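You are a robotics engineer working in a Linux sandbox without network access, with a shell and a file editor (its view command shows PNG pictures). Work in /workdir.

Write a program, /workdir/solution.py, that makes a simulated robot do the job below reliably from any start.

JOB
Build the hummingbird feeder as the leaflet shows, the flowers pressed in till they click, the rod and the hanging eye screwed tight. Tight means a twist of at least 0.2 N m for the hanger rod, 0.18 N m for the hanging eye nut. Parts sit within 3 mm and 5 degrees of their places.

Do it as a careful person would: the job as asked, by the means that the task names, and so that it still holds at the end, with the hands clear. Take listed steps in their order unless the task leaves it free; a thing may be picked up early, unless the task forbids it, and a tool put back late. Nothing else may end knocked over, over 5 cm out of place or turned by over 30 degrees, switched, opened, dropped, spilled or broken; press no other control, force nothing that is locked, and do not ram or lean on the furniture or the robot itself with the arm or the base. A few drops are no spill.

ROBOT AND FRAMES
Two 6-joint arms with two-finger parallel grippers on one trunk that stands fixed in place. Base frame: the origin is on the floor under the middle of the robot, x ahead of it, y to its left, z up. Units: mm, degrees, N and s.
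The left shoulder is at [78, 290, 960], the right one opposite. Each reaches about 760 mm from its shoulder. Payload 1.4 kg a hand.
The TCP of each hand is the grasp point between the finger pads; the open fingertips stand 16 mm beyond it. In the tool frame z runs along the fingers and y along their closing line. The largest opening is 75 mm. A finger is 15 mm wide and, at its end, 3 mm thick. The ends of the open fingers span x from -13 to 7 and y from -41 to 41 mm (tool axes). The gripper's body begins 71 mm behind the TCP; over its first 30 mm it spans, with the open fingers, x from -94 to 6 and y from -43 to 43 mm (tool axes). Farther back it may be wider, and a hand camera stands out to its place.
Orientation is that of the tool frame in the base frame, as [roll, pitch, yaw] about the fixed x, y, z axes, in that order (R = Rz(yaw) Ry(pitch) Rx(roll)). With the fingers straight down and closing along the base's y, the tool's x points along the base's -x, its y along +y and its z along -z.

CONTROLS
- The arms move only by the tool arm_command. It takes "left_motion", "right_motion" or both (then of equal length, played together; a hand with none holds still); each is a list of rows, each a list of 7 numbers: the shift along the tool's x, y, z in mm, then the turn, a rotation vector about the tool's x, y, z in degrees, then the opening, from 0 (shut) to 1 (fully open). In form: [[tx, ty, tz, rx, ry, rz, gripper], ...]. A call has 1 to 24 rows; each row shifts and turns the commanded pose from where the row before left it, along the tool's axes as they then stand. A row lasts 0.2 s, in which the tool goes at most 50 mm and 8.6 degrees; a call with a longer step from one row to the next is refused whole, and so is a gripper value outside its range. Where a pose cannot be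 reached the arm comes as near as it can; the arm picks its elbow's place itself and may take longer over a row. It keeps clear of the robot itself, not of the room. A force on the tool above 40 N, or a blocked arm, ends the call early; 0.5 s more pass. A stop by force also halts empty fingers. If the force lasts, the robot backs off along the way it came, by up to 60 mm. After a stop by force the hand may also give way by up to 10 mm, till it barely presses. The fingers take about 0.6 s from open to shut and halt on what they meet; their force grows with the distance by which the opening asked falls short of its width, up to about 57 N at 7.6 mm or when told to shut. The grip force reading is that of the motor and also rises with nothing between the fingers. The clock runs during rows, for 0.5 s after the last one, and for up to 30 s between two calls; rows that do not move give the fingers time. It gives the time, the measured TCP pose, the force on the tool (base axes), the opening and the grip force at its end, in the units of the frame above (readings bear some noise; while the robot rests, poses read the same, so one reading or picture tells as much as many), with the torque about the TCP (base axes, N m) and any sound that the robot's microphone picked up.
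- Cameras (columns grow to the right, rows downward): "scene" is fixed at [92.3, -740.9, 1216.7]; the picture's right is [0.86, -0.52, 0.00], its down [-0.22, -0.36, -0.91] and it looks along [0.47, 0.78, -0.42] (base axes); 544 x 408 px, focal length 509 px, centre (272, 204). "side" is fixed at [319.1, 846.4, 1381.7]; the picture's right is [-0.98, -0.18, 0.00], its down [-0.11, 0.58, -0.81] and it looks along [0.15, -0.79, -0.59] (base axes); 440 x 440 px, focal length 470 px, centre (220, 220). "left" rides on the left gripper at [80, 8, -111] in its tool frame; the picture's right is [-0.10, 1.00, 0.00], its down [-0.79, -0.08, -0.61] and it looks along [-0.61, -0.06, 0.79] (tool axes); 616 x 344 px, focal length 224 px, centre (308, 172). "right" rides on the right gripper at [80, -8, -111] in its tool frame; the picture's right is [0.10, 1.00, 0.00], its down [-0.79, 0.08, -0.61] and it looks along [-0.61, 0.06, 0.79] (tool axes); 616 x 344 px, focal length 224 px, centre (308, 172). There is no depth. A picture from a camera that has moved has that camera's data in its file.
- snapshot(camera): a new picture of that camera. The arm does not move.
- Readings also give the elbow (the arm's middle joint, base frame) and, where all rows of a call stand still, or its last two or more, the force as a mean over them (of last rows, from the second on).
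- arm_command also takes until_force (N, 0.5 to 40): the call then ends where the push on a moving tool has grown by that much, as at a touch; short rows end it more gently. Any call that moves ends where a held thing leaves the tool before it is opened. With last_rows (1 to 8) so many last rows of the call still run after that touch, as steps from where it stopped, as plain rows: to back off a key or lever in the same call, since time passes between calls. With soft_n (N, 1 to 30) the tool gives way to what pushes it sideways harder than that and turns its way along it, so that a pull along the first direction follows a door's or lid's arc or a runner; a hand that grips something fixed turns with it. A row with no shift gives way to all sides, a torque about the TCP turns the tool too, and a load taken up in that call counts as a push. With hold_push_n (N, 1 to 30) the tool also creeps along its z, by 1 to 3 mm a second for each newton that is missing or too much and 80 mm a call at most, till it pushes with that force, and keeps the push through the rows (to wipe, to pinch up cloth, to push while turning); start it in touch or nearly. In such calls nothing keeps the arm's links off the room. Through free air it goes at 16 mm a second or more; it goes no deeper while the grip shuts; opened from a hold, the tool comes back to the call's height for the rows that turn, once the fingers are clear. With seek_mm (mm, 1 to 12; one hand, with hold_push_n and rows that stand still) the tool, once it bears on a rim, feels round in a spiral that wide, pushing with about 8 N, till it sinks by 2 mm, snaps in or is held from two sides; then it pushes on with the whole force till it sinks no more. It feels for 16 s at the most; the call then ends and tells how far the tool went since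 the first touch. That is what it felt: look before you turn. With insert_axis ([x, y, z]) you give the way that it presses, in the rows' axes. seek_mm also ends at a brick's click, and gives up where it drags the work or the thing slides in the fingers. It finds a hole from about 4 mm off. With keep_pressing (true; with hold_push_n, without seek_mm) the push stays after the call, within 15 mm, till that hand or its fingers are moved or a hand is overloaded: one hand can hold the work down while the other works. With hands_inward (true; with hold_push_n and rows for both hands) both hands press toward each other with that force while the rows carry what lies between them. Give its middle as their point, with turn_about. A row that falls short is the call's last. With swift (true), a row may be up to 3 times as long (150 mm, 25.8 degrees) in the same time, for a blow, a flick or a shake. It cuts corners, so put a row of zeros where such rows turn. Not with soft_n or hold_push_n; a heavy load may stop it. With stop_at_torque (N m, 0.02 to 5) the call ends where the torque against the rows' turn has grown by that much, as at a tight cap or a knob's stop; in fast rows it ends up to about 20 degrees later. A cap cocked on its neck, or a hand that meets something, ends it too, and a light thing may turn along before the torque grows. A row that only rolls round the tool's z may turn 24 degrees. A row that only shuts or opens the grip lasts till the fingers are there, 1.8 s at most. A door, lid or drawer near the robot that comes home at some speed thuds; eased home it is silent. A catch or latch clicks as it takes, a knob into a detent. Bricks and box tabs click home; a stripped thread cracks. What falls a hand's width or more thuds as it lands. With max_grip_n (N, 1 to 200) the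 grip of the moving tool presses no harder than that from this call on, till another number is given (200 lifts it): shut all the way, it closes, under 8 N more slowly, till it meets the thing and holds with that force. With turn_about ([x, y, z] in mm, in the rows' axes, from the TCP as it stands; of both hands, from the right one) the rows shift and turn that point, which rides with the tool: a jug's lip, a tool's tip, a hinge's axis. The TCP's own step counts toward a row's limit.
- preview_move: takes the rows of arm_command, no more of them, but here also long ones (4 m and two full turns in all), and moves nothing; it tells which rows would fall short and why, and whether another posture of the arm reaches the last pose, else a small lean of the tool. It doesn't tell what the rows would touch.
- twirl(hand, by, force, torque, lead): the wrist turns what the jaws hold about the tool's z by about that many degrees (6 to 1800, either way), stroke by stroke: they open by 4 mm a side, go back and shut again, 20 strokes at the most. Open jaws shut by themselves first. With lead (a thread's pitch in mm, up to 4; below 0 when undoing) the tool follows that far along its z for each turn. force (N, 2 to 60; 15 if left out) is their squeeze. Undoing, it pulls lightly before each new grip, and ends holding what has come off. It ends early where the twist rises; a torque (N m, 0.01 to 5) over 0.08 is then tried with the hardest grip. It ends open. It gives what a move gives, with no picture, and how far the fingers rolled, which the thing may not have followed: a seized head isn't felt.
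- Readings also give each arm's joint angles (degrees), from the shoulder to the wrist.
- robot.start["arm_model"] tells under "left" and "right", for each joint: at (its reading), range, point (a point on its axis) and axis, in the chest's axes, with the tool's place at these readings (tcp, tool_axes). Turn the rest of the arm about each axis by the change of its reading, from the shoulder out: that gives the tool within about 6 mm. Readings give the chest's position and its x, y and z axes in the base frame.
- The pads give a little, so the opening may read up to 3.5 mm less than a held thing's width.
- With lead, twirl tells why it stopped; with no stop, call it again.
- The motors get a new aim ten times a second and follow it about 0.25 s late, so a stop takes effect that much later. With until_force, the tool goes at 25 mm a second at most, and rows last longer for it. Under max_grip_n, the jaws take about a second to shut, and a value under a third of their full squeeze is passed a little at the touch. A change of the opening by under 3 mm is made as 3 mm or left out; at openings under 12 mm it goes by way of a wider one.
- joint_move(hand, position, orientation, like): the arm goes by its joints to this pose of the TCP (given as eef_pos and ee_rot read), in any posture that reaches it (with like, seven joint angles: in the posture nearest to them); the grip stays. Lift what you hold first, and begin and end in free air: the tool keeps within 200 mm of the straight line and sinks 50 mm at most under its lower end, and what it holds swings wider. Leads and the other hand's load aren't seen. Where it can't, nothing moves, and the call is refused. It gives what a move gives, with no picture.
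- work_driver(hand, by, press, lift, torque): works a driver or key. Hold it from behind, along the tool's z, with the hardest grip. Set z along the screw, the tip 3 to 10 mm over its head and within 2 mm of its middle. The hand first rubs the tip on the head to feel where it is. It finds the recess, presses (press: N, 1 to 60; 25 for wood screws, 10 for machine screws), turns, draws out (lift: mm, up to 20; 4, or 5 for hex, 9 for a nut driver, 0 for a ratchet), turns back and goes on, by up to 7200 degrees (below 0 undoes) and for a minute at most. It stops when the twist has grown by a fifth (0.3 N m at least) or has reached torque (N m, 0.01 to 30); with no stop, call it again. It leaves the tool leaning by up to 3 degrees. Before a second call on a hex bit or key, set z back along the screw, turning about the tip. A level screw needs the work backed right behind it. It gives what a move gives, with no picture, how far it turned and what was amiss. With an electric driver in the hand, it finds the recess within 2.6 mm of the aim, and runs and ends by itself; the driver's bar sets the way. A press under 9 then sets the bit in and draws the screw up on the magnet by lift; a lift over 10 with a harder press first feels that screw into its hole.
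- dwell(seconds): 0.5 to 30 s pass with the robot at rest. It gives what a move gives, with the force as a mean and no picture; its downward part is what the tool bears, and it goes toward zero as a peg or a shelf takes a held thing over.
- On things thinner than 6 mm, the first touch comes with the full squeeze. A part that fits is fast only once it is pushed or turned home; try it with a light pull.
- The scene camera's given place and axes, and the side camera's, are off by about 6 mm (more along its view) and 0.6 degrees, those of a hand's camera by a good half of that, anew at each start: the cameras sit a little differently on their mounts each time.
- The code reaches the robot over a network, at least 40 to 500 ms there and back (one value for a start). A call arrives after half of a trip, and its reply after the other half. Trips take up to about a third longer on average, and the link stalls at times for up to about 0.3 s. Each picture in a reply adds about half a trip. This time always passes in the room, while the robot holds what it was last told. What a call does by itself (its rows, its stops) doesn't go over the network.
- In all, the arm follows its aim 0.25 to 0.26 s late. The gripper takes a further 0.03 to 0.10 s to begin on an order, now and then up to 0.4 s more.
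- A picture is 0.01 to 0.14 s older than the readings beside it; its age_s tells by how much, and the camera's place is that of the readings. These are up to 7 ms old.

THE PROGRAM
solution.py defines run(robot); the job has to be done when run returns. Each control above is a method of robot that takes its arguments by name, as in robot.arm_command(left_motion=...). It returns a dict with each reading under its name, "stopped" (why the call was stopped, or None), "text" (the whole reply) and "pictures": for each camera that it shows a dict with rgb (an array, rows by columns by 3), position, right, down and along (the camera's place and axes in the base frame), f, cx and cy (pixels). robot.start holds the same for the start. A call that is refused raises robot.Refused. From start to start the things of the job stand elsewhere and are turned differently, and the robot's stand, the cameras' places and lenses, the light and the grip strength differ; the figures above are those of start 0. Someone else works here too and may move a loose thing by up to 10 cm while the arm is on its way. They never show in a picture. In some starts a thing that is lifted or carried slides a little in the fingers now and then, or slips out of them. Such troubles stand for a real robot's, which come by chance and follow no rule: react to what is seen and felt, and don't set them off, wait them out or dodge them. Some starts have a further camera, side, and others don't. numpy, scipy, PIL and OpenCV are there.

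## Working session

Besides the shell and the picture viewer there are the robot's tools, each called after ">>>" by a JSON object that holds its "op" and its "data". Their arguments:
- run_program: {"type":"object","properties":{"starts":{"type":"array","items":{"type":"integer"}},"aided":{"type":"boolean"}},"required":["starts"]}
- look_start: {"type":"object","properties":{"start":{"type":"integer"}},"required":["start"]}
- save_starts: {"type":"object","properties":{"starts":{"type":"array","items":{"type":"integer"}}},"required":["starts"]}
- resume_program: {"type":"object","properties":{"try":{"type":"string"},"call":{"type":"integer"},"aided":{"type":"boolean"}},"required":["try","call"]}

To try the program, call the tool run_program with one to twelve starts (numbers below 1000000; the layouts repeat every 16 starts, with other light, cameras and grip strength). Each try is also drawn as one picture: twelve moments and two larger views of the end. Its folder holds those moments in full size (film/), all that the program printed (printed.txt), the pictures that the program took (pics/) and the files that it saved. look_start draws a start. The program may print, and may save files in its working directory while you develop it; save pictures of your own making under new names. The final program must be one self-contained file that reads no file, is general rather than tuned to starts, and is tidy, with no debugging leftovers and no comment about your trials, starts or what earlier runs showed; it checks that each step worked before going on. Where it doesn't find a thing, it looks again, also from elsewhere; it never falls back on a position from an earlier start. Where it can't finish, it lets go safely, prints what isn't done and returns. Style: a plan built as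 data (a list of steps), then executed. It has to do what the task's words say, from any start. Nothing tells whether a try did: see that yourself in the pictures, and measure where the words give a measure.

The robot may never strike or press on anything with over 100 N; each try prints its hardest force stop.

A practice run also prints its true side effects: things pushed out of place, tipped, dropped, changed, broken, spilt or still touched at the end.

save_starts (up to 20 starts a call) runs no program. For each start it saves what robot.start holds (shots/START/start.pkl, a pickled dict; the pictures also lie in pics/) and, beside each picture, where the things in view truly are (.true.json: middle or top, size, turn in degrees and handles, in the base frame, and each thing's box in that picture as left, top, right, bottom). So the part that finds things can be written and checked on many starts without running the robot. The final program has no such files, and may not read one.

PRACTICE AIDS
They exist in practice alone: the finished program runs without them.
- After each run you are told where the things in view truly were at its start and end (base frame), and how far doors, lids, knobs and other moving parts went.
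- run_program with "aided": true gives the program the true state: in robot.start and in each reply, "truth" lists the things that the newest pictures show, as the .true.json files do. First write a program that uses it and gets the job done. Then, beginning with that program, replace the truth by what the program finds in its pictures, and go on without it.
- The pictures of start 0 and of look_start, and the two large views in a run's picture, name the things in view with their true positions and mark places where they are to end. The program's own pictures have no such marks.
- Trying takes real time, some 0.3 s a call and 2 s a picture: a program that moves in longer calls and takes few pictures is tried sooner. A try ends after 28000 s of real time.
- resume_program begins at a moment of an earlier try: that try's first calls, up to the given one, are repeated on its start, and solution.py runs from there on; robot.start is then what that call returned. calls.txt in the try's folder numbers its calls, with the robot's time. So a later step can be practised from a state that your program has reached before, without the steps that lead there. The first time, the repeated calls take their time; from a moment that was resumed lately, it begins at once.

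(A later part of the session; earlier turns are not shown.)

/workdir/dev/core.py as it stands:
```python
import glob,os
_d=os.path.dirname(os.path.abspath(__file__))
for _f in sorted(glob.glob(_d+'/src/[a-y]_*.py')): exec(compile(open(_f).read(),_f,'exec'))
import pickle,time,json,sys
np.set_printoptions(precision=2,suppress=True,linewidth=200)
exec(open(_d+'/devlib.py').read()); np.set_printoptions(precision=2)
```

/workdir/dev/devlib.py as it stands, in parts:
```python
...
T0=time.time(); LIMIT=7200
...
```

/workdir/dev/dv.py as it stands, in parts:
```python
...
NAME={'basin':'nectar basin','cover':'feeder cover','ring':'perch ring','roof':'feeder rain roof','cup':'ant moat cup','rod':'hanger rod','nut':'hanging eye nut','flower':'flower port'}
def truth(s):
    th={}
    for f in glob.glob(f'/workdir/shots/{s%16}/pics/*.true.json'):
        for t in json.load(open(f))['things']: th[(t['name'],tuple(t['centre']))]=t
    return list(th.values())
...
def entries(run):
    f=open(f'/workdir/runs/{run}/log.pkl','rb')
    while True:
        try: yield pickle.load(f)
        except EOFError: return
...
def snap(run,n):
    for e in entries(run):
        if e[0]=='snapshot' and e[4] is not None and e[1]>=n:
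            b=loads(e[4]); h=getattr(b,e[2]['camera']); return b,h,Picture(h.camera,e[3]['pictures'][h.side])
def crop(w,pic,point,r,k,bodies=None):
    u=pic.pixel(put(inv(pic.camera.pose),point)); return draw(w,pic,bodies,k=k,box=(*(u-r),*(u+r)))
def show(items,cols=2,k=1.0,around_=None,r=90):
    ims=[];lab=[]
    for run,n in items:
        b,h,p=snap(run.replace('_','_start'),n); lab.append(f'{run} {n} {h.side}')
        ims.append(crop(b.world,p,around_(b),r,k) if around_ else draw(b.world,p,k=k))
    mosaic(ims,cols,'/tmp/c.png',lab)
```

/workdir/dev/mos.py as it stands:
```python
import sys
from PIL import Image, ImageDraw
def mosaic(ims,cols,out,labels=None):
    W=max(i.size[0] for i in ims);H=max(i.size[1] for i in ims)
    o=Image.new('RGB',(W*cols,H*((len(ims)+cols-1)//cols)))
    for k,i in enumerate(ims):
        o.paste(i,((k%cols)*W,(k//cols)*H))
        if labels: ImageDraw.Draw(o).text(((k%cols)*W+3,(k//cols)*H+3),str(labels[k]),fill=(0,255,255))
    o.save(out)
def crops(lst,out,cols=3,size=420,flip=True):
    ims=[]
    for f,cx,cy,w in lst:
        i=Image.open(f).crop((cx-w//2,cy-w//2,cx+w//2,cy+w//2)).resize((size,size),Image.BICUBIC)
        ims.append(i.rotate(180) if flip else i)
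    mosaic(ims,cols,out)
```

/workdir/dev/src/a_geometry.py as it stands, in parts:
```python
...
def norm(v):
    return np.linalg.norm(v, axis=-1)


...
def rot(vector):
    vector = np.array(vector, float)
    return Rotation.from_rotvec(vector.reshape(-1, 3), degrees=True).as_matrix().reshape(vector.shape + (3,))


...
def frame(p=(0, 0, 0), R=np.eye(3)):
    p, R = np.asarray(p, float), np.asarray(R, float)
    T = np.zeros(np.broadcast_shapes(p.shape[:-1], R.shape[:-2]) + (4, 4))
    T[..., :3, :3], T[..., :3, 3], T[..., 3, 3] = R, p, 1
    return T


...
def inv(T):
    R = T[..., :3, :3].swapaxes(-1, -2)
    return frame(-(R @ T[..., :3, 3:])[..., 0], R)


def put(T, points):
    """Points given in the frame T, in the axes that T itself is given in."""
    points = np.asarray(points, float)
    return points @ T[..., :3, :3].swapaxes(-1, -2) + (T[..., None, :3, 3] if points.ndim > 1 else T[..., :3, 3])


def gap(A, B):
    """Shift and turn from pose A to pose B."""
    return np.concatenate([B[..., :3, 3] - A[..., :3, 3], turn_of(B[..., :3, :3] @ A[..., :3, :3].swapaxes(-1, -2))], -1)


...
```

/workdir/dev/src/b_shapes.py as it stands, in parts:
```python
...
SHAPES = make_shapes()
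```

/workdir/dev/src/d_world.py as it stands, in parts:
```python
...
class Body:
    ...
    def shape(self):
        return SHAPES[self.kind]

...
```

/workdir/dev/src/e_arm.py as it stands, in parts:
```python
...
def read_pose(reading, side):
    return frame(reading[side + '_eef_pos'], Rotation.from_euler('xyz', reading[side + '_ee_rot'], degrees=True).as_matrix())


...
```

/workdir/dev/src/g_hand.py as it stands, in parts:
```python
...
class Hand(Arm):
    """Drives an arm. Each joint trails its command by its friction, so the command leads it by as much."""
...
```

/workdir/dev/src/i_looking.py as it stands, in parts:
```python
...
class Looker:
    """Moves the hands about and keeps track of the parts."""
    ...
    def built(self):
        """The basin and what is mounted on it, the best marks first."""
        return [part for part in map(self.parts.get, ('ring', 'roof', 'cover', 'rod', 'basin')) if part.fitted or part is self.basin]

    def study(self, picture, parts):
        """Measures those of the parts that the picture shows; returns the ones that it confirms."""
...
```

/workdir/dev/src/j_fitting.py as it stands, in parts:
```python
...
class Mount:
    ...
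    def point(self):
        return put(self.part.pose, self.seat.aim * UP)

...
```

```bash
cd /workdir/dev; ./lg 015_11 77 336 150 | sed 's/TRUE basin[^|]*|/T/' | grep -v "confirm"
```

```text
77 released 0.87 0.93 0.87 0.09 True T ring [1,0,47] yaw -28 tilt 0
77 CHECKPOINT ring
79 fetch flower [615.8,159.3,744.3] ('left',(4.7),23)
89 took flower 28.4 [0.4,-0.5,1.9,1.4,-2.0,-0.5]
96 aim 9.14 [-1.3,-1.1,0.3] tilt 0.28 ricoricobaflfl
99 aim 3.67 [3.9,-1.4,-1.6] tilt 1.12 ricoricobaflfl
102 aim 3.87 [-0.8,0.6,0.3] tilt 0.61 ricoricobaflfl
105 aim 3.55 [-0.5,0.6,0.2] tilt 0.68 ricoricobaflfl
108 aim 2.87 [1.3,-0.3,-0.5] tilt 0.43 ricoricoflfl
111 aim 2.5 [1.1,-0.4,-0.4] tilt 0.4 ricoricoflfl
115 dipped -1.45 aside 0.04 tilt 0.33 T flower [39,-20,48] yaw 137 tilt 2
119 dipped -6.87 aside 0.4 tilt 0.36 T flower [39,-19,43] yaw 137 tilt 2
120 press 14 [-1.2,-0.2,11.0] 807.34 
121 press 25 [-0.2,0.4,22.8] 805.18 
122 SOUND heard: snap
122 press 31 [1.1,1.4,25.5] 797.41 snap
128 released 0.91 -1.0 0.27 2.37 True T flower [39,-19,42] yaw 137 tilt 0
128 CHECKPOINT flower0
130 fetch flower [624.3,258.5,744.8] ('left',(2.2),23)
138 took flower 28.8 [-0.0,-0.5,0.2,1.1,-2.3,-0.3]
142 regain flower 0.54 0.0 [0.0,0.0,0.0,0.0,0.0,0.0]
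145 aim 8.43 [0.0,-1.3,-0.2] tilt 0.67 ricoricoflfl
148 aim 7.36 [0.6,1.4,-0.1] tilt 0.73 ricoricoflfl
151 aim 6.84 [-0.5,0.6,0.3] tilt 0.22 ricoricoflfl
154 aim 6.81 [-0.4,0.3,0.2] tilt 0.15 ricoricoflfl
157 aim 6.66 [-0.0,0.1,0.0] tilt 0.07 ricoricoflfl
161 dipped -2.46 aside 0.97 tilt 2.38 T flower [39,-19,42] yaw 137 tilt 0 | flower [-40,21,47] yaw -179 tilt 4
165 dipped -6.5 aside 0.3 tilt 1.5 T flower [39,-21,42] yaw 137 tilt 0 | flower [-39,20,43] yaw -180 tilt 3
166 press 14 [-0.3,0.4,9.9] 806.59 
167 SOUND heard: snap
167 press 25 [0.4,0.2,21.1] 803.1 snap
173 released 0.94 -0.63 0.63 1.43 True T flower [39,-20,42] yaw 137 tilt 0 | flower [-39,21,42] yaw -180 tilt 
173 CHECKPOINT flower1
175 fetch flower [355.1,-69.6,745.7] ('left',(3.1),25)
186 took flower 28.8 [-0.7,-0.2,-1.3,2.8,2.5,-3.3]
194 aim 4.67 [-0.5,-3.8,0.2] tilt 1.69 ricoricobaflfl
197 aim 5.93 [0.1,0.2,-0.1] tilt 3.08 ricoricobaflfl
201 dipped -1.77 aside 2.35 tilt 3.28 T flower [39,-19,42] yaw 138 tilt 0 | flower [-39,20,42] yaw -179 tilt 0
205 dipped -5.03 aside 2.4 tilt 3.22 T flower [39,-20,42] yaw 138 tilt 0 | flower [-39,20,42] yaw -179 tilt 0 
206 press 14 [-0.5,0.0,10.4] 804.8 
207 SOUND heard: snap
207 press 25 [1.6,0.6,23.9] 801.71 snap
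213 released 0.93 4.53 0.3 1.23 False T flower [39,-20,42] yaw 138 tilt 0 | flower [-39,20,42] yaw -179 tilt 0
213 CHECKPOINT flower2
215 fetch flower [388.1,214.7,743.4] ('left',(1.8),15)
224 took flower 28.8 [1.3,-0.4,0.5,1.2,-2.3,0.1]
231 aim 5.93 [-0.6,2.1,0.6] tilt 1.59 ricoricoflfl
234 aim 5.3 [0.4,1.9,0.2] tilt 1.95 ricoricoflfl
237 aim 5.29 [-1.0,0.6,0.5] tilt 0.59 ricoricoflfl
240 aim 4.16 [1.1,-1.5,-0.7] tilt 1.01 ricoricoflfl
243 aim 2.51 [-0.3,-0.7,-0.0] tilt 2.15 ricoricoflfl
246 aim 2.25 [0.2,0.1,-0.0] tilt 1.11 ricoricoflfl
250 dipped -5.35 aside 3.36 tilt 0.56 T flower [38,-22,42] yaw 134 tilt 0 | flower [-22,-38,44] yaw -39 tilt 4
253 aim 0.61 [-1.4,-0.3,0.5] tilt 3.68 ricoricoflfl
256 aim 6.23 [-1.4,0.8,0.6] tilt 0.48 ricoricoflfl
259 aim 7.66 [1.3,-0.3,-0.5] tilt 1.6 ricoricoflfl
262 aim 6.99 [2.8,1.2,-0.8] tilt 2.66 ricoricoflfl
265 aim 5.96 [-3.9,-0.7,1.3] tilt 1.81 ricoricoflfl
268 aim 6.56 [-0.8,-0.2,0.3] tilt 2.42 ricoricoflfl
272 dipped 0.87 aside 2.25 tilt 3.17 T flower [38,-23,42] yaw 134 tilt 0 | flower [-22,-36,49] yaw -48 tilt 2 
276 dipped -6.96 aside 4.23 tilt 3.73 T flower [35,-27,42] yaw 128 tilt 0 | flower [-26,-36,43] yaw -49 tilt 4
279 aim 4.45 [-3.4,-4.0,0.6] tilt 0.51 ricoricoflfl
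282 aim 7.07 [1.7,-2.5,-1.0] tilt 4.71 ricoricoflfl
285 aim 7.6 [0.0,1.3,0.2] tilt 1.74 ricoricoflfl
288 regain flower 0.47 0.0 [0.0,0.0,0.0,0.0,0.0,0.0]
288 aim 8.14 [-1.8,-0.3,0.6] tilt 2.79 ricoricoflfl
291 aim 8.32 [0.5,1.3,0.0] tilt 2.16 ricoricoflfl
294 regain flower 0.48 0.0 [0.0,0.0,0.0,0.0,0.0,0.0]
294 aim 8.75 [-1.6,-1.8,0.3] tilt 2.8 ricoricoflfl
298 dipped -0.51 aside 2.04 tilt 3.56 T flower [36,-25,42] yaw 129 tilt 0 | flower [-24,-34,50] yaw -52 tilt 3
302 dipped -5.91 aside 3.61 tilt 4.83 T flower [32,-30,42] yaw 121 tilt 0 | flower [-30,-32,45] yaw -53 tilt 4
305 regain flower 0.46 0.0 [0.0,0.0,0.0,0.0,0.0,0.0]
305 aim 6.45 [-3.0,-1.4,0.9] tilt 0.45 ricoricoflfl
308 aim 6.56 [1.4,0.6,-0.5] tilt 0.54 ricoricoflfl
311 regain flower 0.53 0.0 [0.0,0.0,0.0,0.0,0.0,0.0]
311 aim 6.61 [1.8,0.7,-0.6] tilt 0.36 ricoricoflfl
314 regain flower 0.48 0.0 [0.0,0.0,0.0,0.0,0.0,0.0]
314 aim 6.78 [-0.8,-0.9,0.2] tilt 0.24 ricoricoflfl
317 regain flower 0.5 0.0 [0.0,0.0,0.0,0.0,0.0,0.0]
317 aim 6.83 [1.1,-0.6,-0.5] tilt 0.33 ricoricoflfl
320 regain flower 0.5 0.0 [0.0,0.0,0.0,0.0,0.0,0.0]
320 aim 6.71 [1.0,-0.2,-0.4] tilt 0.19 ricoricobaflfl
324 dipped -1.76 aside 1.69 tilt 1.2 T flower [32,-30,42] yaw 122 tilt 0 | flower [-30,-33,49] yaw -58 tilt 2 
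328 dipped -7.46 aside 1.62 tilt 2.58 T flower [28,-33,42] yaw 116 tilt 0 | flower [-34,-29,43] yaw -58 tilt 3
329 press 14 [-1.1,1.4,11.3] 805.68 
330 SOUND heard: snap
330 press 25 [-1.3,-0.2,19.2] 803.12 snap
336 released 0.93 -2.31 0.2 2.92 True T flower [28,-33,42] yaw 116 tilt 0 | flower [-34,-29,42] yaw -58 tilt 0
336 CHECKPOINT flower3
```

```bash
cd /workdir/dev; cat >> dv.py <<'E'
def held(b):
    p=(b.left.held or b.right.held); return put(p.pose,p.shape.middle)
def zoom(items,point=held,mm=45,px=380,cols=4,after=False):
    ims=[];lab=[]
    for run,n in items:
        b,h,p=snap(run.replace('_','_start'),n); P=point(b); r=mm*p.f/put(inv(p.camera.pose),P)[2]
        if after: b.study(p,b.built()+[x.held for x in b.hands if x.held])
        lab.append(f'{run} {n} {h.side}'); ims.append(crop(b.world,p,P,r,px/2/r).resize((px,px)))
    mosaic(ims,cols,'/tmp/c.png',lab)
Looker.trace=Hand.trace=lambda *a,**k:None
E
cat > /tmp/a.py <<'E'
from dv import *
zoom([('015_9',n) for n in (90,96,97,99,100,102,103,114)]+[('015_11',n) for n in (230,231,248,249)])
E
rm -f /tmp/c.png; python3 - < /tmp/a.py
```

```text
(no output)
```

View /tmp/c.png

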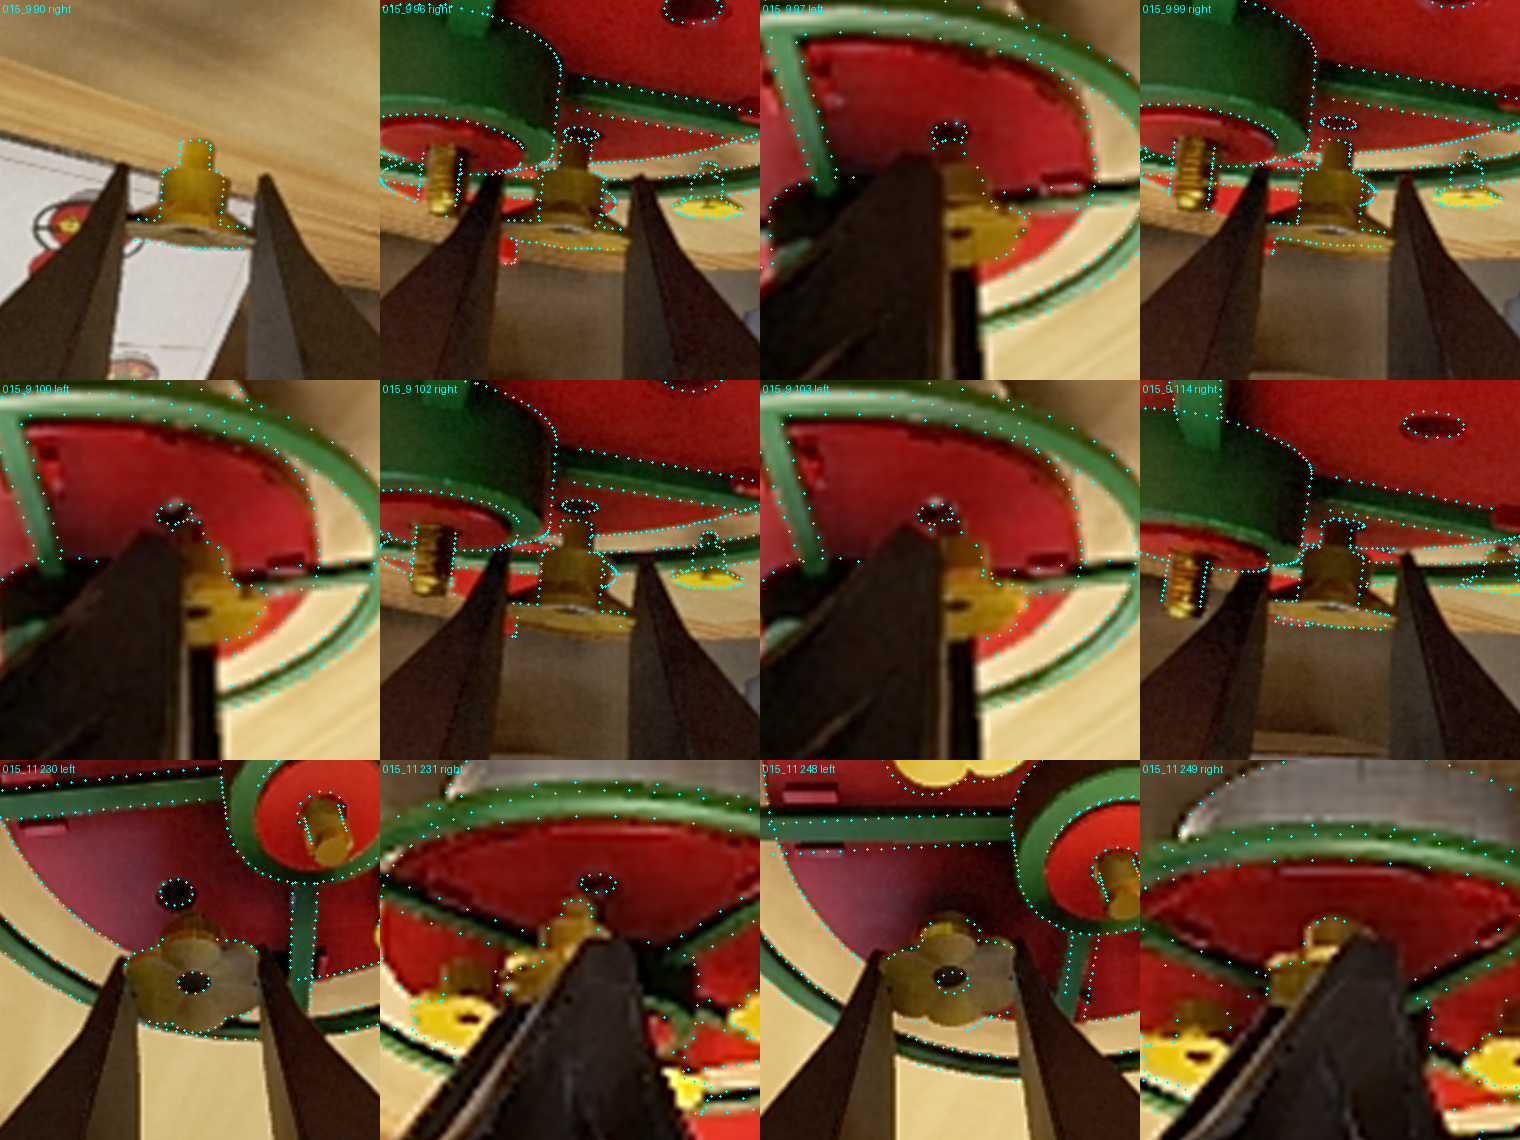

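```bash
cd /workdir/dev; ./lg 015_0 80 460 150 | sed 's/TRUE basin \([^ ]*\)[^|]*|/T \1/; s/| flower.*| flower/|/; s/; the commanded.*//' | grep -v "confirm\|aim\|regain"
```

```text
80 released 0.82 1.29 0.44 0.06 True T [565,35,778] ring [-1,-1,47] yaw -102 tilt 0
80 CHECKPOINT ring
82 fetch flower [641.3,216.2,747.1] ('left',(2.7),30)
92 took flower 28.7 [1.6,0.5,-0.4,-1.5,-1.5,-0.0]
118 dipped -1.41 aside 0.62 tilt 1.44 T [565,35,778] flower [-44,8,48] yaw -176 tilt 2
122 dipped -5.18 aside 1.05 tilt 1.94 T [564,35,778] flower [-43,9,44] yaw -176 tilt 2
123 press 14 [1.2,-0.9,13.3] 805.95 
124 STOPPED stopped in row 4 (left hand): the arm was blocked
124 SOUND heard: snap
130 released 0.81 -0.34 0.51 2.21 True T [562,36,778] flower [-43,10,42] yaw -176 tilt 0
130 CHECKPOINT flower0
133 fetch flower [384.7,-1.3,747.2] ('left',(2.6),23)
144 took flower 29.0 [-4.8,0.2,-1.4,-0.7,-2.6,0.3]
159 TROUBLE flower1 the left arm does not reach
171 fetch flower [378.3,1.5,747.6] ('left',(2.5),23)
181 took flower 29.0 [-3.2,0.2,-0.9,-0.7,-2.4,-0.3]
208 dipped -6.06 aside 1.95 tilt 0.71 T [563,37,778] flower [3,45,43] yaw -127 tilt 3 | flower [-45,4,42] yaw -169 tilt 0
209 press 14 [2.0,-1.8,14.6] 803.18 
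210 press 25 [-1.5,0.5,22.8] 797.33 
211 STOPPED stopped in row 4 (left hand): the arm was blocked
211 SOUND heard: snap
217 released 0.9 4.21 2.86 0.74 False T [563,37,778] flower [4,44,42] yaw -127 tilt 0 | flower [-44,4,42] yaw -168 tilt 0
217 CHECKPOINT flower1
219 fetch flower [349.6,52.9,738.7] ('right',(3.1),30)
230 took flower 28.7 [-4.4,0.2,2.0,-1.4,-1.9,-1.2]
257 dipped 0.48 aside 2.56 tilt 4.52 T [563,37,778] flower [5,45,42] yaw -128 tilt 0 | flower [-4,-47,50] yaw -97 tilt 2 | fl
261 dipped 0.14 aside 4.52 tilt 5.92 T [563,37,778] flower [5,45,42] yaw -129 tilt 0 | flower [0,-44,50] yaw -96 tilt 3 | flo
273 TROUBLE flower2 the right arm does not reach
286 fetch flower [343.7,46.7,736.9] ('right',(3.0),30)
297 took flower 28.7 [-4.0,-0.9,0.4,2.6,-2.1,-0.5]
324 dipped 1.3 aside 5.5 tilt 0.45 T [563,37,778] flower [7,44,42] yaw -132 tilt 0 | flower [-2,-40,50] yaw -100 tilt 2 | flo
328 dipped 0.9 aside 12.64 tilt 2.49 T [563,37,778] flower [8,44,42] yaw -132 tilt 0 | flower [4,-36,50] yaw -99 tilt 0 | flo
350 dipped -6.2 aside 1.55 tilt 9.35 T [563,36,778] flower [13,42,42] yaw -138 tilt 0 | flower [-11,-43,43] yaw -103 tilt 6 |
351 SOUND heard: snap
351 press 14 [2.5,1.3,11.1] 799.5 snap
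357 released 0.83 0.33 0.85 1.53 True T [563,35,778] flower [13,42,42] yaw -140 tilt 0 | flower [-12,-42,42] yaw -104 tilt 0 
357 CHECKPOINT flower2
359 fetch flower [387.2,161.1,747.3] ('left',(3.9),38)
369 took flower 28.7 [-3.6,-0.4,0.7,2.6,2.6,-0.3]
395 dipped -4.71 aside 2.35 tilt 3.66 T [562,36,778] flower [40,-17,43] yaw 127 tilt 2 | flower [17,41,42] yaw -147 tilt 0 | 
396 STOPPED stopped in row 4 (left hand): the arm was blocked
397 TROUBLE flower3 the flower does not click
409 fetch flower [381.5,166.1,753.2] ('left',(3.9),38)
419 took flower 28.7 [5.2,0.2,1.1,-0.8,-1.7,-0.2]
445 dipped -4.9 aside 0.35 tilt 1.76 T [562,36,778] flower [41,-18,44] yaw 140 tilt 4 | flower [19,40,42] yaw -147 tilt 0 | f
446 press 14 [1.2,-0.9,12.5] 808.74 
447 STOPPED stopped in row 4 (left hand): the arm was blocked
448 TROUBLE flower3 the flower does not click
460 fetch flower [380.8,166.5,747.5] ('left',(3.9),38)
```

```bash
cd /workdir/dev; ./lg 015_3 97 317 150 | sed 's/TRUE basin \([^ ]*\)[^|]*|/T \1/; s/| flower.*| flower/|/; s/; the commanded.*//' | grep -v "confirm\|aim\|regain"; echo;  ./lg 015_7 128 244 150 | sed 's/TRUE basin \([^ ]*\)[^|]*|/T \1/; s/| flower.*| flower/|/; s/; the commanded.*//' | grep -v "aim\|regain"
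```

```text
97 released 0.86 1.22 0.66 0.29 True T [473,65,778] ring [-1,0,47] yaw -30 tilt 0
97 CHECKPOINT ring
100 fetch flower [671.5,3.6,745.5] ('right',(6.6),53)
111 took flower 28.6 [-1.8,-0.0,-4.1,-3.9,3.8,1.6]
134 dipped -1.66 aside 0.54 tilt 3.22 T [473,65,778] flower [-22,-38,47] yaw 14 tilt 3
141 dipped -3.45 aside 2.26 tilt 6.23 T [473,65,778] flower [-22,-37,45] yaw 16 tilt 1
142 lower 1.89 3.49
143 STOPPED stopped in row 4 (right hand): the arm was blocked
144 TROUBLE flower0 the flower does not click
157 fetch flower [669.3,-1.4,745.5] ('right',(6.6),53)
167 took flower 28.6 [-2.4,-0.3,-2.4,-1.0,0.3,0.0]
193 dipped -0.21 aside 1.97 tilt 5.78 T [473,67,778] flower [-9,-28,51] yaw 2 tilt 13
215 dipped 5.53 aside 5.02 tilt 2.91 T [474,68,778] flower [-1,-27,51] yaw 3 tilt 2
225 dipped 6.71 aside 3.37 tilt 1.02 T [475,68,778] flower [-1,-28,51] yaw 3 tilt 4
247 dipped 6.8 aside 3.16 tilt 1.32 T [475,68,778] flower [1,-28,51] yaw 3 tilt 5
269 dipped 7.6 aside 2.91 tilt 1.8 T [476,68,778] flower [2,-27,51] yaw 3 tilt 6
291 dipped 4.38 aside 6.1 tilt 5.02 T [476,68,778] flower [-2,-33,51] yaw 4 tilt 8
291 TROUBLE flower0 the flower does not go in
304 fetch flower [675.1,7.4,750.6] ('right',(6.2),53)
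313 missed 25.3
314 TROUBLE flower0 the fingers missed the flower
317 Traceback (most recent call last):

128 released 0.73 1.28 0.99 0.57 True T [475,74,778] ring [0,0,47] yaw -59 tilt 0
128 CHECKPOINT ring
130 confirm flower 0.99 [476.3,-42.4,748.4] 0.05
130 fetch flower [475.9,-42.6,748.6] ('right',(4.0),30)
140 took flower 28.3 [0.2,1.0,1.5,-2.8,-2.0,0.8]
163 dipped 1.55 aside 7.19 tilt 20.49 T [476,75,778] flower [-37,-24,46] yaw 63 tilt 4
167 dipped -6.43 aside 0.81 tilt 1.62 T [477,75,778] flower [-36,-25,43] yaw 63 tilt 3
168 press 14 [1.0,0.9,11.5] 807.45 
169 STOPPED stopped in row 4 (right hand): the arm was blocked
169 SOUND heard: snap
175 released 0.89 -0.56 0.21 2.39 True T [477,75,778] flower [-36,-25,42] yaw 63 tilt 0
175 CHECKPOINT flower0
177 confirm flower 0.98 [537.2,392.9,748.5] 1.1
177 fetch flower [537.6,393.1,748.6] ('left',(1.0),8)
187 took flower 28.7 [0.5,-0.0,2.9,0.5,-1.1,0.2]
213 dipped -1.33 aside 0.53 tilt 1.8 T [477,76,778] flower [-26,37,47] yaw 155 tilt 3 | flower [-37,-25,42] yaw 62 tilt 0
217 dipped -5.37 aside 2.38 tilt 1.83 T [475,78,778] flower [-24,36,43] yaw 154 tilt 3 | flower [-36,-26,42] yaw 62 tilt 0
218 press 14 [-0.2,-0.5,9.7] 812.85 
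219 press 25 [0.4,-0.4,22.6] 810.33 
220 SOUND heard: snap
220 press 31 [-2.2,-0.1,27.9] 807.89 snap
226 released 0.96 -0.52 0.84 1.16 True T [475,78,778] flower [-24,36,42] yaw 155 tilt 0 | flower [-36,-26,42] yaw 62 tilt 0
226 CHECKPOINT flower1
228 confirm flower 0.42 [444.5,159.0,752.0] 62.75
230 confirm flower 0.52 [444.2,159.0,752.1] 62.88
230 fetch flower [444.2,159.0,752.1] None
230 TROUBLE flower2 no hand gets the flower to its seat
234 confirm flower 0.45 [444.2,158.8,752.1] 62.62
234 fetch flower [444.2,158.8,752.1] None
234 TROUBLE flower2 no hand gets the flower to its seat
238 confirm flower 0.44 [444.1,158.6,752.0] 62.6
242 confirm flower 0.48 [443.7,158.7,752.3] 62.5
242 fetch flower [443.7,158.7,752.3] None
242 TROUBLE flower2 no hand gets the flower to its seat
244 Traceback (most recent call last):
```

```bash
cd /workdir/dev; cat > /tmp/a.py <<'E'
from dv import *
def calls(run,lo,hi):
    T={};prev=None
    for e in entries(run):
        if e[0]=='start': T={s:read_pose(e[3],s) for s in('left','right')}; prev=e[3]
        if e[0]!='arm_command': continue
        s=[s for s in T if s+'_motion' in e[2]][0]; rows=np.array(e[2][s+'_motion']); T0=T[s]
        for r in rows: T[s]=T[s]@frame(r[:3],rot(r[3:6]))
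        P=read_pose(e[3],s)
        if lo<=e[1]<=hi:
            print(run[4:],e[1],s,'rows',len(rows),'step',norm(rows[:,:3]).round(0),'lag0',gap(read_pose(prev,s),T0)[:3].round(0),'lag',gap(P,T[s]).round(0),'moved',gap(read_pose(prev,s),P)[:3].round(1),'F',e[3][s+'_contact_force'],'BLOCKED' if e[3]['stopped'] else '',e[2].get('swift',''))
        if e[3]['stopped']: T[s]=P
        prev=e[3]
        if e[1]>hi: break
for run,lo,hi in (('0',123,124),('0',209,211),('0',396,396),('0',446,447),('3',143,143),('7',168,169),('7',218,220),('9',175,175),('9',231,232),('11',120,122),('5',288,288)): calls('015_start'+run,lo,hi)
E
python3 - < /tmp/a.py
```

```text
start0 123 left rows 4 step [14. 31. 30.  0.] lag0 [ -3.   3. -14.] lag [-50.  31. -55.   7.  12.   0.] moved [-4.2  1.5 -5.1] F [1.2, -0.9, 13.3]  
start0 124 left rows 4 step [23. 23. 23.  0.] lag0 [-50.  31. -55.] lag [-101.   61.  -95.   14.   23.    0.] moved [ 1.5 -1.5  1.9] F [-1.1, -0.1, 4.9] BLOCKED 
start0 209 left rows 4 step [14. 27. 26.  0.] lag0 [ 2. -1. -5.] lag [-37.  20. -50.   5.   9.   0.] moved [-1.1  0.7 -3.9] F [2.0, -1.8, 14.6]  
start0 210 left rows 4 step [20. 20. 20.  0.] lag0 [-37.  20. -50.] lag [-72.  36. -85.   9.  17.   0.] moved [-3.2  2.9 -5.9] F [-1.5, 0.5, 22.8]  
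start0 211 left rows 4 step [11. 11. 10.  0.] lag0 [-72.  36. -85.] lag [ -99.   49. -112.   12.   23.    0.] moved [ 3.9 -2.4  7.2] F [-2.4, 0.8, 4.7] BLOCKED 
start0 396 left rows 4 step [36. 45. 44.  0.] lag0 [ 5. -0.  5.] lag [-71.  40. -84.   9.  17.  -0.] moved [-0.3 -0.7 -0.6] F [-0.1, -0.4, 2.8] BLOCKED 
start0 446 left rows 4 step [24. 38. 38.  0.] lag0 [ 3. -1. -5.] lag [-54.  28. -73.   7.  14.  -0.] moved [-3.4  1.8 -5.9] F [1.2, -0.9, 12.5]  
start0 447 left rows 4 step [29. 28. 28.  0.] lag0 [-54.  28. -73.] lag [-115.   59. -130.   14.   27.   -1.] moved [ 2.3 -0.1  4.2] F [-2.3, 1.4, 3.5] BLOCKED 
start3 143 right rows 4 step [29. 40. 40.  0.] lag0 [ -2.  -1. -10.] lag [-66. -57. -78. -13.  16.  -1.] moved [-1.4  1.  -0.3] F [-0.9, -1.8, 4.6] BLOCKED 
start7 168 right rows 4 step [14. 31. 30.  0.] lag0 [ -1.  -8. -15.] lag [-41. -44. -57. -10.  10.   0.] moved [-4.6 -0.3 -4.4] F [1.0, 0.9, 11.5]  
start7 169 right rows 4 step [23. 23. 22.  0.] lag0 [-41. -44. -57.] lag [-85. -85. -96. -19.  20.   0.] moved [1.5 1.3 2.5] F [-0.3, -0.7, 5.6] BLOCKED 
start7 218 left rows 4 step [ 5. 14. 14.  0.] lag0 [ -4.  -5. -10.] lag [-17.   4. -35.   1.   4.  -0.] moved [ 0.3  1.1 -1.5] F [-0.2, -0.5, 9.7]  
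start7 219 left rows 4 step [11. 11. 11.  0.] lag0 [-17.   4. -35.] lag [-31.  10. -61.   3.   8.  -0.] moved [-0.9  0.1 -2.4] F [0.4, -0.4, 22.6]  
start7 220 left rows 4 step [6. 6. 6. 0.] lag0 [-31.  10. -61.] lag [-39.  15. -73.   3.   9.  -1.] moved [-1.2 -0.3 -2.4] F [-2.2, -0.1, 27.9]  
start9 175 right rows 4 step [18. 42. 41.  0.] lag0 [ -3.  -8. -19.] lag [-57. -60. -86. -14.  14.  -1.] moved [-0.7  0.1  0. ] F [-1.6, -0.8, 3.3] BLOCKED 
start9 231 right rows 4 step [19. 38. 37.  0.] lag0 [ -1.  -2. -13.] lag [-44. -46. -71. -12.  11.  -1.] moved [-3.5 -4.6 -7.4] F [1.2, 1.3, 14.2]  
start9 232 right rows 4 step [29. 28. 28.  0.] lag0 [-44. -46. -71.] lag [ -93.  -97. -123.  -24.   21.   -2.] moved [0.6 1.9 3.5] F [-1.9, -0.9, 4.7] BLOCKED 
start11 120 left rows 4 step [ 6. 22. 21.  0.] lag0 [ -6.   0. -12.] lag [-38.   8. -44.   2.   9.  -0.] moved [-1.4  0.8 -1.6] F [-1.2, -0.2, 11.0]  
start11 121 left rows 4 step [17. 16. 16.  0.] lag0 [-38.   8. -44.] lag [-71.  17. -74.   4.  16.   0.] moved [-3.5 -0.3 -2.1] F [-0.2, 0.4, 22.8]  
start11 122 left rows 4 step [9. 9. 9. 0.] lag0 [-71.  17. -74.] lag [-89.  22. -81.   4.  20.   0.] moved [-3.1  1.  -7.5] F [1.1, 1.4, 25.5]  
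```

```bash
cd /workdir/dev; cat > /tmp/a.py <<'E'
from dv import *
fig=[]
for s in range(16):
    th=truth(s); B=[t for t in th if 'board' in t['name']]; ba=[t for t in th if t['name']==NAME['basin']][0]['centre']
    im=Image.new('RGB',(400,260),'white'); d=ImageDraw.Draw(im); f=lambda p:(200-(p[1]-80)*.4,250-(p[0]-250)*.4)
    for t in th:
        k=[k for k in NAME if NAME[k]==t['name']]; x,y=f(t['centre'])
        if k: r=SHAPES[k[0]].radius*.4; d.ellipse((x-r,y-r,x+r,y+r),outline={'white':'blue','brass':'black','yellow':'orange'}.get(SHAPES[k[0]].colour,SHAPES[k[0]].colour),width=2); k[0] in('cover','nut') and d.text((x-3,y-5),k[0][0],fill='black')
    if B: c=B[0]['centre']; sz=B[0]['size']; a,b=f((c[0]+sz[1]/2,c[1]+sz[0]/2)),f((c[0]-sz[1]/2,c[1]-sz[0]/2)); d.rectangle((*a,*b),outline='brown')
    for y0 in(300,-300): x,y=f((60,y0)); d.ellipse((x-180,y-180,x+180,y+180),outline='gray')
    d.text((3,3),f'{s} rl {norm(np.subtract(ba[:2],(60,300))):.0f} rr {norm(np.subtract(ba[:2],(60,-300))):.0f}',fill='black'); fig.append(im)
print(B); mosaic(fig,4,'/tmp/c.png')
E
rm -f /tmp/c.png; python3 - < /tmp/a.py
```

```text
[{'name': 'feeder parts board', 'centre': [537.0, 207.0, 744.0], 'size': [860.0, 340.0, 18.0], 'yaw': -88.0, 'tilt': 0, 'foot_top_z': [735.0, 753.0], 'box': [0, 132, 373, 257]}]
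```

View /tmp/c.png

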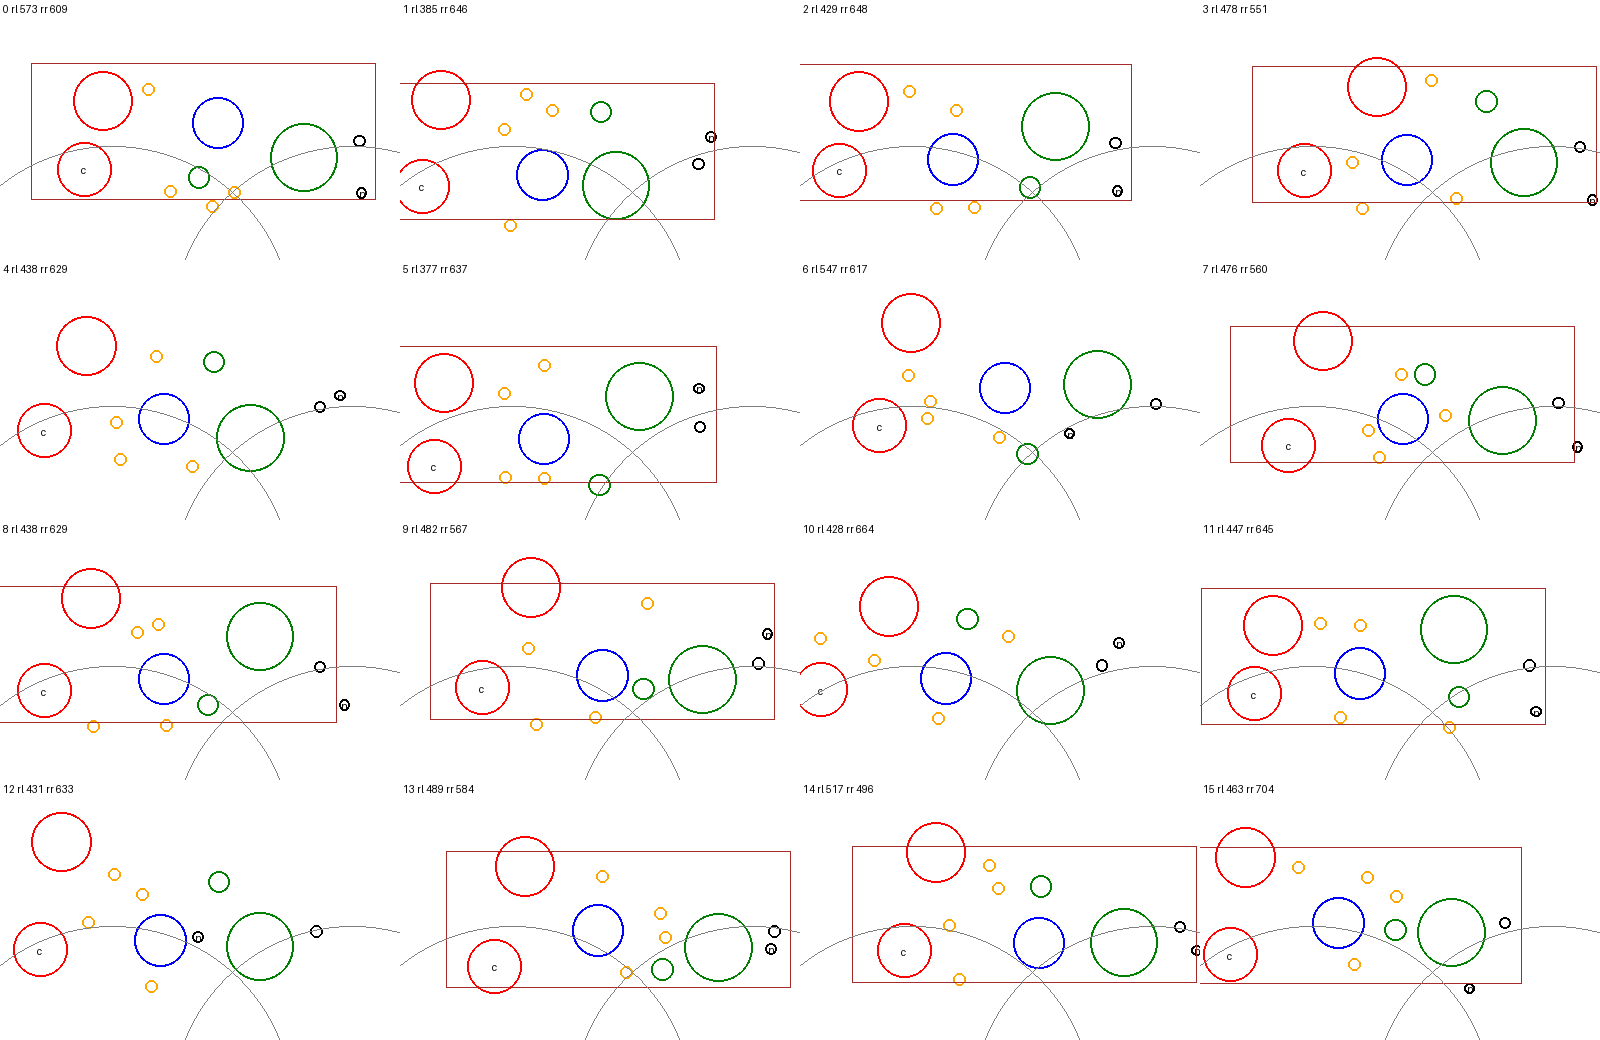

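View /workdir/runs/015_start6/film.png

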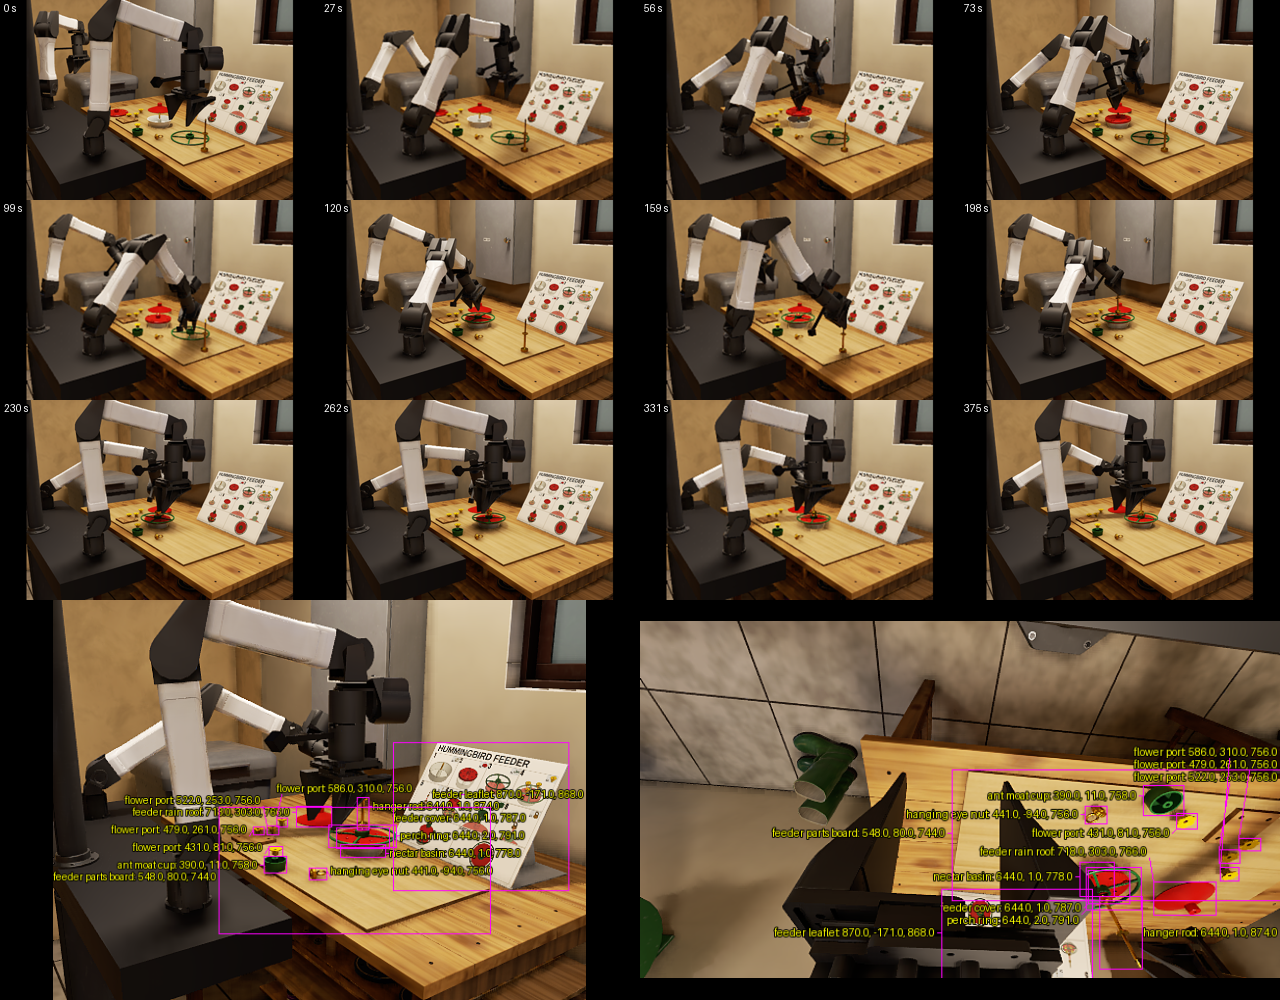

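```bash
cd /workdir/dev; ./lg 015_1 73 232 150 | sed 's/TRUE basin \([^ ]*\).*| rod/T \1 rod/; s/; the commanded.*//' | grep -v "confirm" | cut -c1-90 | awk '/aim/{n++; if(n>16) next} {print}'; echo; ./lg 015_15 82 227 150 | sed 's/TRUE basin \([^ ]*\).*| rod/T \1 rod/; s/; the commanded.*//' | grep -v "confirm" | cut -c1-90| awk '/aim/{n++; if(n>13) next} {print}'; echo; ./lg 015_6 97 260 150 | sed 's/TRUE basin \([^ ]*\).*| rod/T \1 rod/; s/; the commanded.*//' | grep -v "confirm"; ./lg 015_5 71 84
```

```text
73 released 0.84 1.49 0.89 0.43 True TRUE basin [435,225,778] yaw -90 tilt 0 | ring [0,1,4
73 CHECKPOINT ring
75 fetch rod [453.7,-187.7,746.7] ('left',(3.9),45)
76 move left [435.5,-156.2,887.0] 44.99 spare -2.45
84 took rod 4.9 [0.4,0.4,-1.7,-0.5,-0.1,-0.1]
90 aim 1.58 [3.3,1.3,-1.1] tilt 1.01 riricoro
93 aim 1.38 [1.6,-1.1,-0.7] tilt 1.09 riricoro
96 aim 2.78 [-1.4,-11.2,-0.5] tilt 0.73 riricobaro
99 aim 4.13 [3.6,8.7,-0.5] tilt 0.19 riricororo
102 aim 2.49 [0.3,-1.6,-0.2] tilt 0.53 riricoro
105 aim 2.42 [-0.5,-0.8,0.1] tilt 0.32 riricoro
109 dipped 2.61 aside 10.21 tilt 0.46 T [435,225,778] rod [6,1,138] yaw -46 tilt 2
112 aim 8.89 [0.9,9.7,0.6] tilt 0.38 riricoro
115 aim 6.7 [-0.5,-1.7,0.1] tilt 0.3 riricoro
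118 aim 4.55 [1.2,-1.0,-0.5] tilt 0.41 riricoro
121 aim 5.2 [1.3,-0.8,-0.6] tilt 0.43 riricoro
124 aim 5.07 [1.4,-0.6,-0.6] tilt 0.5 riricoro
127 aim 5.92 [0.3,0.3,-0.1] tilt 0.54 riricoro
131 dipped 0.75 aside 2.46 tilt 1.47 T [438,225,779] rod [2,0,135] yaw -45 tilt 2
134 aim 1.46 [1.1,3.7,-0.1] tilt 0.54 riricoro
137 aim 1.42 [1.4,3.3,-0.2] tilt 1.32 riricororo
140 aim 1.92 [0.9,-6.0,-0.9] tilt 1.87 riricobaroro
143 aim 1.27 [2.2,3.0,-0.6] tilt 0.49 riricobaroro
153 dipped -0.29 aside 1.43 tilt 0.24 T [442,231,781] rod [5,-4,137] yaw -52 tilt 4
175 dipped -0.09 aside 1.22 tilt 0.44 T [429,239,784] rod [10,-7,139] yaw -56 tilt 7
197 dipped -0.18 aside 2.43 tilt 1.43 T [420,253,786] rod [12,-11,141] yaw -58 tilt 10
219 dipped -1.03 aside 1.93 tilt 1.14 T [413,266,788] rod [16,-12,142] yaw -56 tilt 12
223 dipped -1.23 aside 1.3 tilt 0.98 T [417,266,788] rod [16,-12,142] yaw -56 tilt 11
223 TROUBLE rod the rod does not go in
229 STOPPED stopped in row 6 (left hand): the arm was blocked

82 released 0.81 0.87 0.57 0.04 True TRUE basin [516,235,778] yaw 3 tilt 0 | ring [-1,0,47
82 CHECKPOINT ring
84 fetch rod [512.2,-195.5,743.5] ('left',(5.4),53)
85 move left [483.4,-166.9,878.7] 52.49 spare -1.98
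95 took rod 5.1 [1.1,0.4,1.2,-0.3,-0.4,0.1]
101 aim 0.87 [3.3,-4.3,-1.4] tilt 1.17 ricobaroro
104 aim 4.12 [0.7,-6.1,-0.7] tilt 0.62 ricobaroro
107 aim 3.26 [4.0,-0.2,-1.4] tilt 0.7 ricobaroro
110 aim 1.39 [5.2,5.7,-1.4] tilt 1.05 riricobaroro
113 aim 1.66 [4.5,3.5,-1.3] tilt 0.98 riricobaroro
116 aim 1.67 [2.4,2.7,-0.6] tilt 0.98 riricororo
120 dipped 1.92 aside 3.26 tilt 2.84 T [516,235,778] rod [1,-5,138] yaw -48 tilt 3
123 aim 2.42 [4.3,1.2,-1.4] tilt 1.23 ricororo
126 aim 1.36 [-0.0,0.6,0.1] tilt 0.8 ricororo
129 aim 1.18 [-0.4,0.4,0.1] tilt 0.86 ricororo
132 aim 0.94 [-0.4,0.4,0.2] tilt 0.95 ricororo
135 aim 4.54 [2.5,-1.3,-0.9] tilt 0.95 ricobaroro
138 aim 1.42 [1.4,-5.1,-0.8] tilt 1.24 ricobaroro
142 dipped 1.58 aside 1.7 tilt 2.93 T [516,235,778] rod [0,-5,138] yaw -48 tilt 3
145 aim 2.26 [4.7,-6.7,-2.1] tilt 1.51 ricobaroro
164 dipped 1.35 aside 2.53 tilt 1.96 T [516,235,778] rod [0,-8,138] yaw -47 tilt 2
186 dipped 1.07 aside 1.62 tilt 2.18 T [517,235,778] rod [-1,-6,138] yaw -46 tilt 3
208 dipped 0.75 aside 2.3 tilt 1.95 T [517,235,778] rod [2,-4,138] yaw -47 tilt 2
227 dipped 1.29 aside 1.65 tilt 2.31 T [517,235,778] rod [3,-4,138] yaw -43 tilt 2
227 TROUBLE rod the rod does not go in

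97 released 0.83 1.05 0.92 0.06 True TRUE basin [547,70,778] yaw 138 tilt 0 | ring [1,0,47] yaw 72 tilt 0
97 CHECKPOINT ring
99 fetch rod [512.8,-308.6,747.8] ('right',(5.4),53)
107 regain rod 0.0 0.84 [20.6,-0.1,16.0,-0.1,-6.6,0.1]
107 took rod 4.7 [19.8,0.1,15.9,-0.4,-6.8,0.0]
107 TROUBLE rod the rod sits badly in the fingers
118 fetch rod [505.0,-309.9,747.1] ('right',(5.4),53)
126 took rod 5.0 [1.6,0.4,-0.3,-0.5,0.2,-0.1]
132 aim -0.71 [2.7,3.9,-1.2] tilt 1.33 riricororo
135 aim -0.45 [1.8,4.2,-1.0] tilt 1.21 riricororo
138 aim 1.25 [1.3,3.3,-0.8] tilt 0.96 riricororo
141 aim 0.52 [-0.4,-0.4,0.2] tilt 0.75 riricororo
144 aim -1.26 [-0.0,1.5,-0.2] tilt 0.84 riricororo
147 aim -1.21 [0.1,1.6,-0.2] tilt 0.76 riricororo
151 dipped -2.06 aside 1.88 tilt 0.82 T [547,70,778] rod [3,0,137] yaw -33 tilt 2
159 pull 60.0 before 6.35 after 7.57 rose 1.98 True T [541,65,780] rod [3,2,135] yaw -91 tilt 
165 released 0.81 6.34 1.0 1.14 True T [546,70,778] rod [0,0,134] yaw -91 tilt 0
165 CHECKPOINT rod
165 stroke left 45.0 45.0 -97.5
178 stroked 6.04 along -8.45 [538.9,66.5,747.9] T [543,68,778] rod [0,0,133] yaw 135 tilt 0
186 stroked 5.57 along -4.02 [545.3,60.3,748.0] T [550,62,778] rod [0,0,133] yaw -3 tilt 0
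195 refind 0.61 [40.8,-25.2,-0.1,-0.0,-0.1,-0.5]
196 stroked 5.24 along 63.17 [587.2,35.9,747.7] T [592,35,778] rod [0,0,132] yaw -124 tilt 0
196 TROUBLE roddown the left arm does not reach
198 stroke left 52.5 30.0 -82.5
210 stroked 3.82 along 4.82 [595.9,31.6,747.4] T [600,30,778] rod [0,0,132] yaw 125 tilt 0
218 stroked 3.79 along 1.62 [598.4,26.7,747.5] T [603,25,778] rod [0,0,132] yaw 15 tilt 0
226 stroked 3.24 along 1.98 [602.0,22.7,747.3] T [605,21,778] rod [0,0,131] yaw -97 tilt 0
226 TROUBLE roddown the left arm does not reach
229 stroke left 60.0 22.5 -82.5
241 stroked 2.75 along -3.2 [616.7,12.6,747.0] T [621,12,778] rod [0,0,131] yaw 165 tilt 0
249 stroked 2.79 along 4.52 [621.8,7.8,747.2] T [626,8,778] rod [0,0,130] yaw 60 tilt 0
257 stroked 1.95 along 3.1 [631.9,4.3,747.2] T [636,4,778] rod [0,0,130] yaw -41 tilt 0
260 STOPPED stopped in row 15 (left hand): the arm was blocked
260 TROUBLE roddown the left arm was stopped in its stroke
71 released 0.86 1.42 1.62 0.26 True TRUE basin [426,221,778] yaw -90 tilt 0 | ring [1,-1,47] yaw 91 tilt 0
71 CHECKPOINT ring
73 confirm rod 0.95 [453.4,-179.5,746.2] 0.03
73 fetch rod [453.7,-179.3,746.0] ('left',(3.8),45)
74 move left [427.9,-153.6,886.3] 45.01 spare -2.2
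82 took rod 5.0 [0.7,-0.2,-0.5,0.1,-0.1,-0.1]
83 STOPPED stopped in row 6 (left hand): the held thing left the tool; the commanded pose is now the measured one
83 TROUBLE rod the rod slipped out
```

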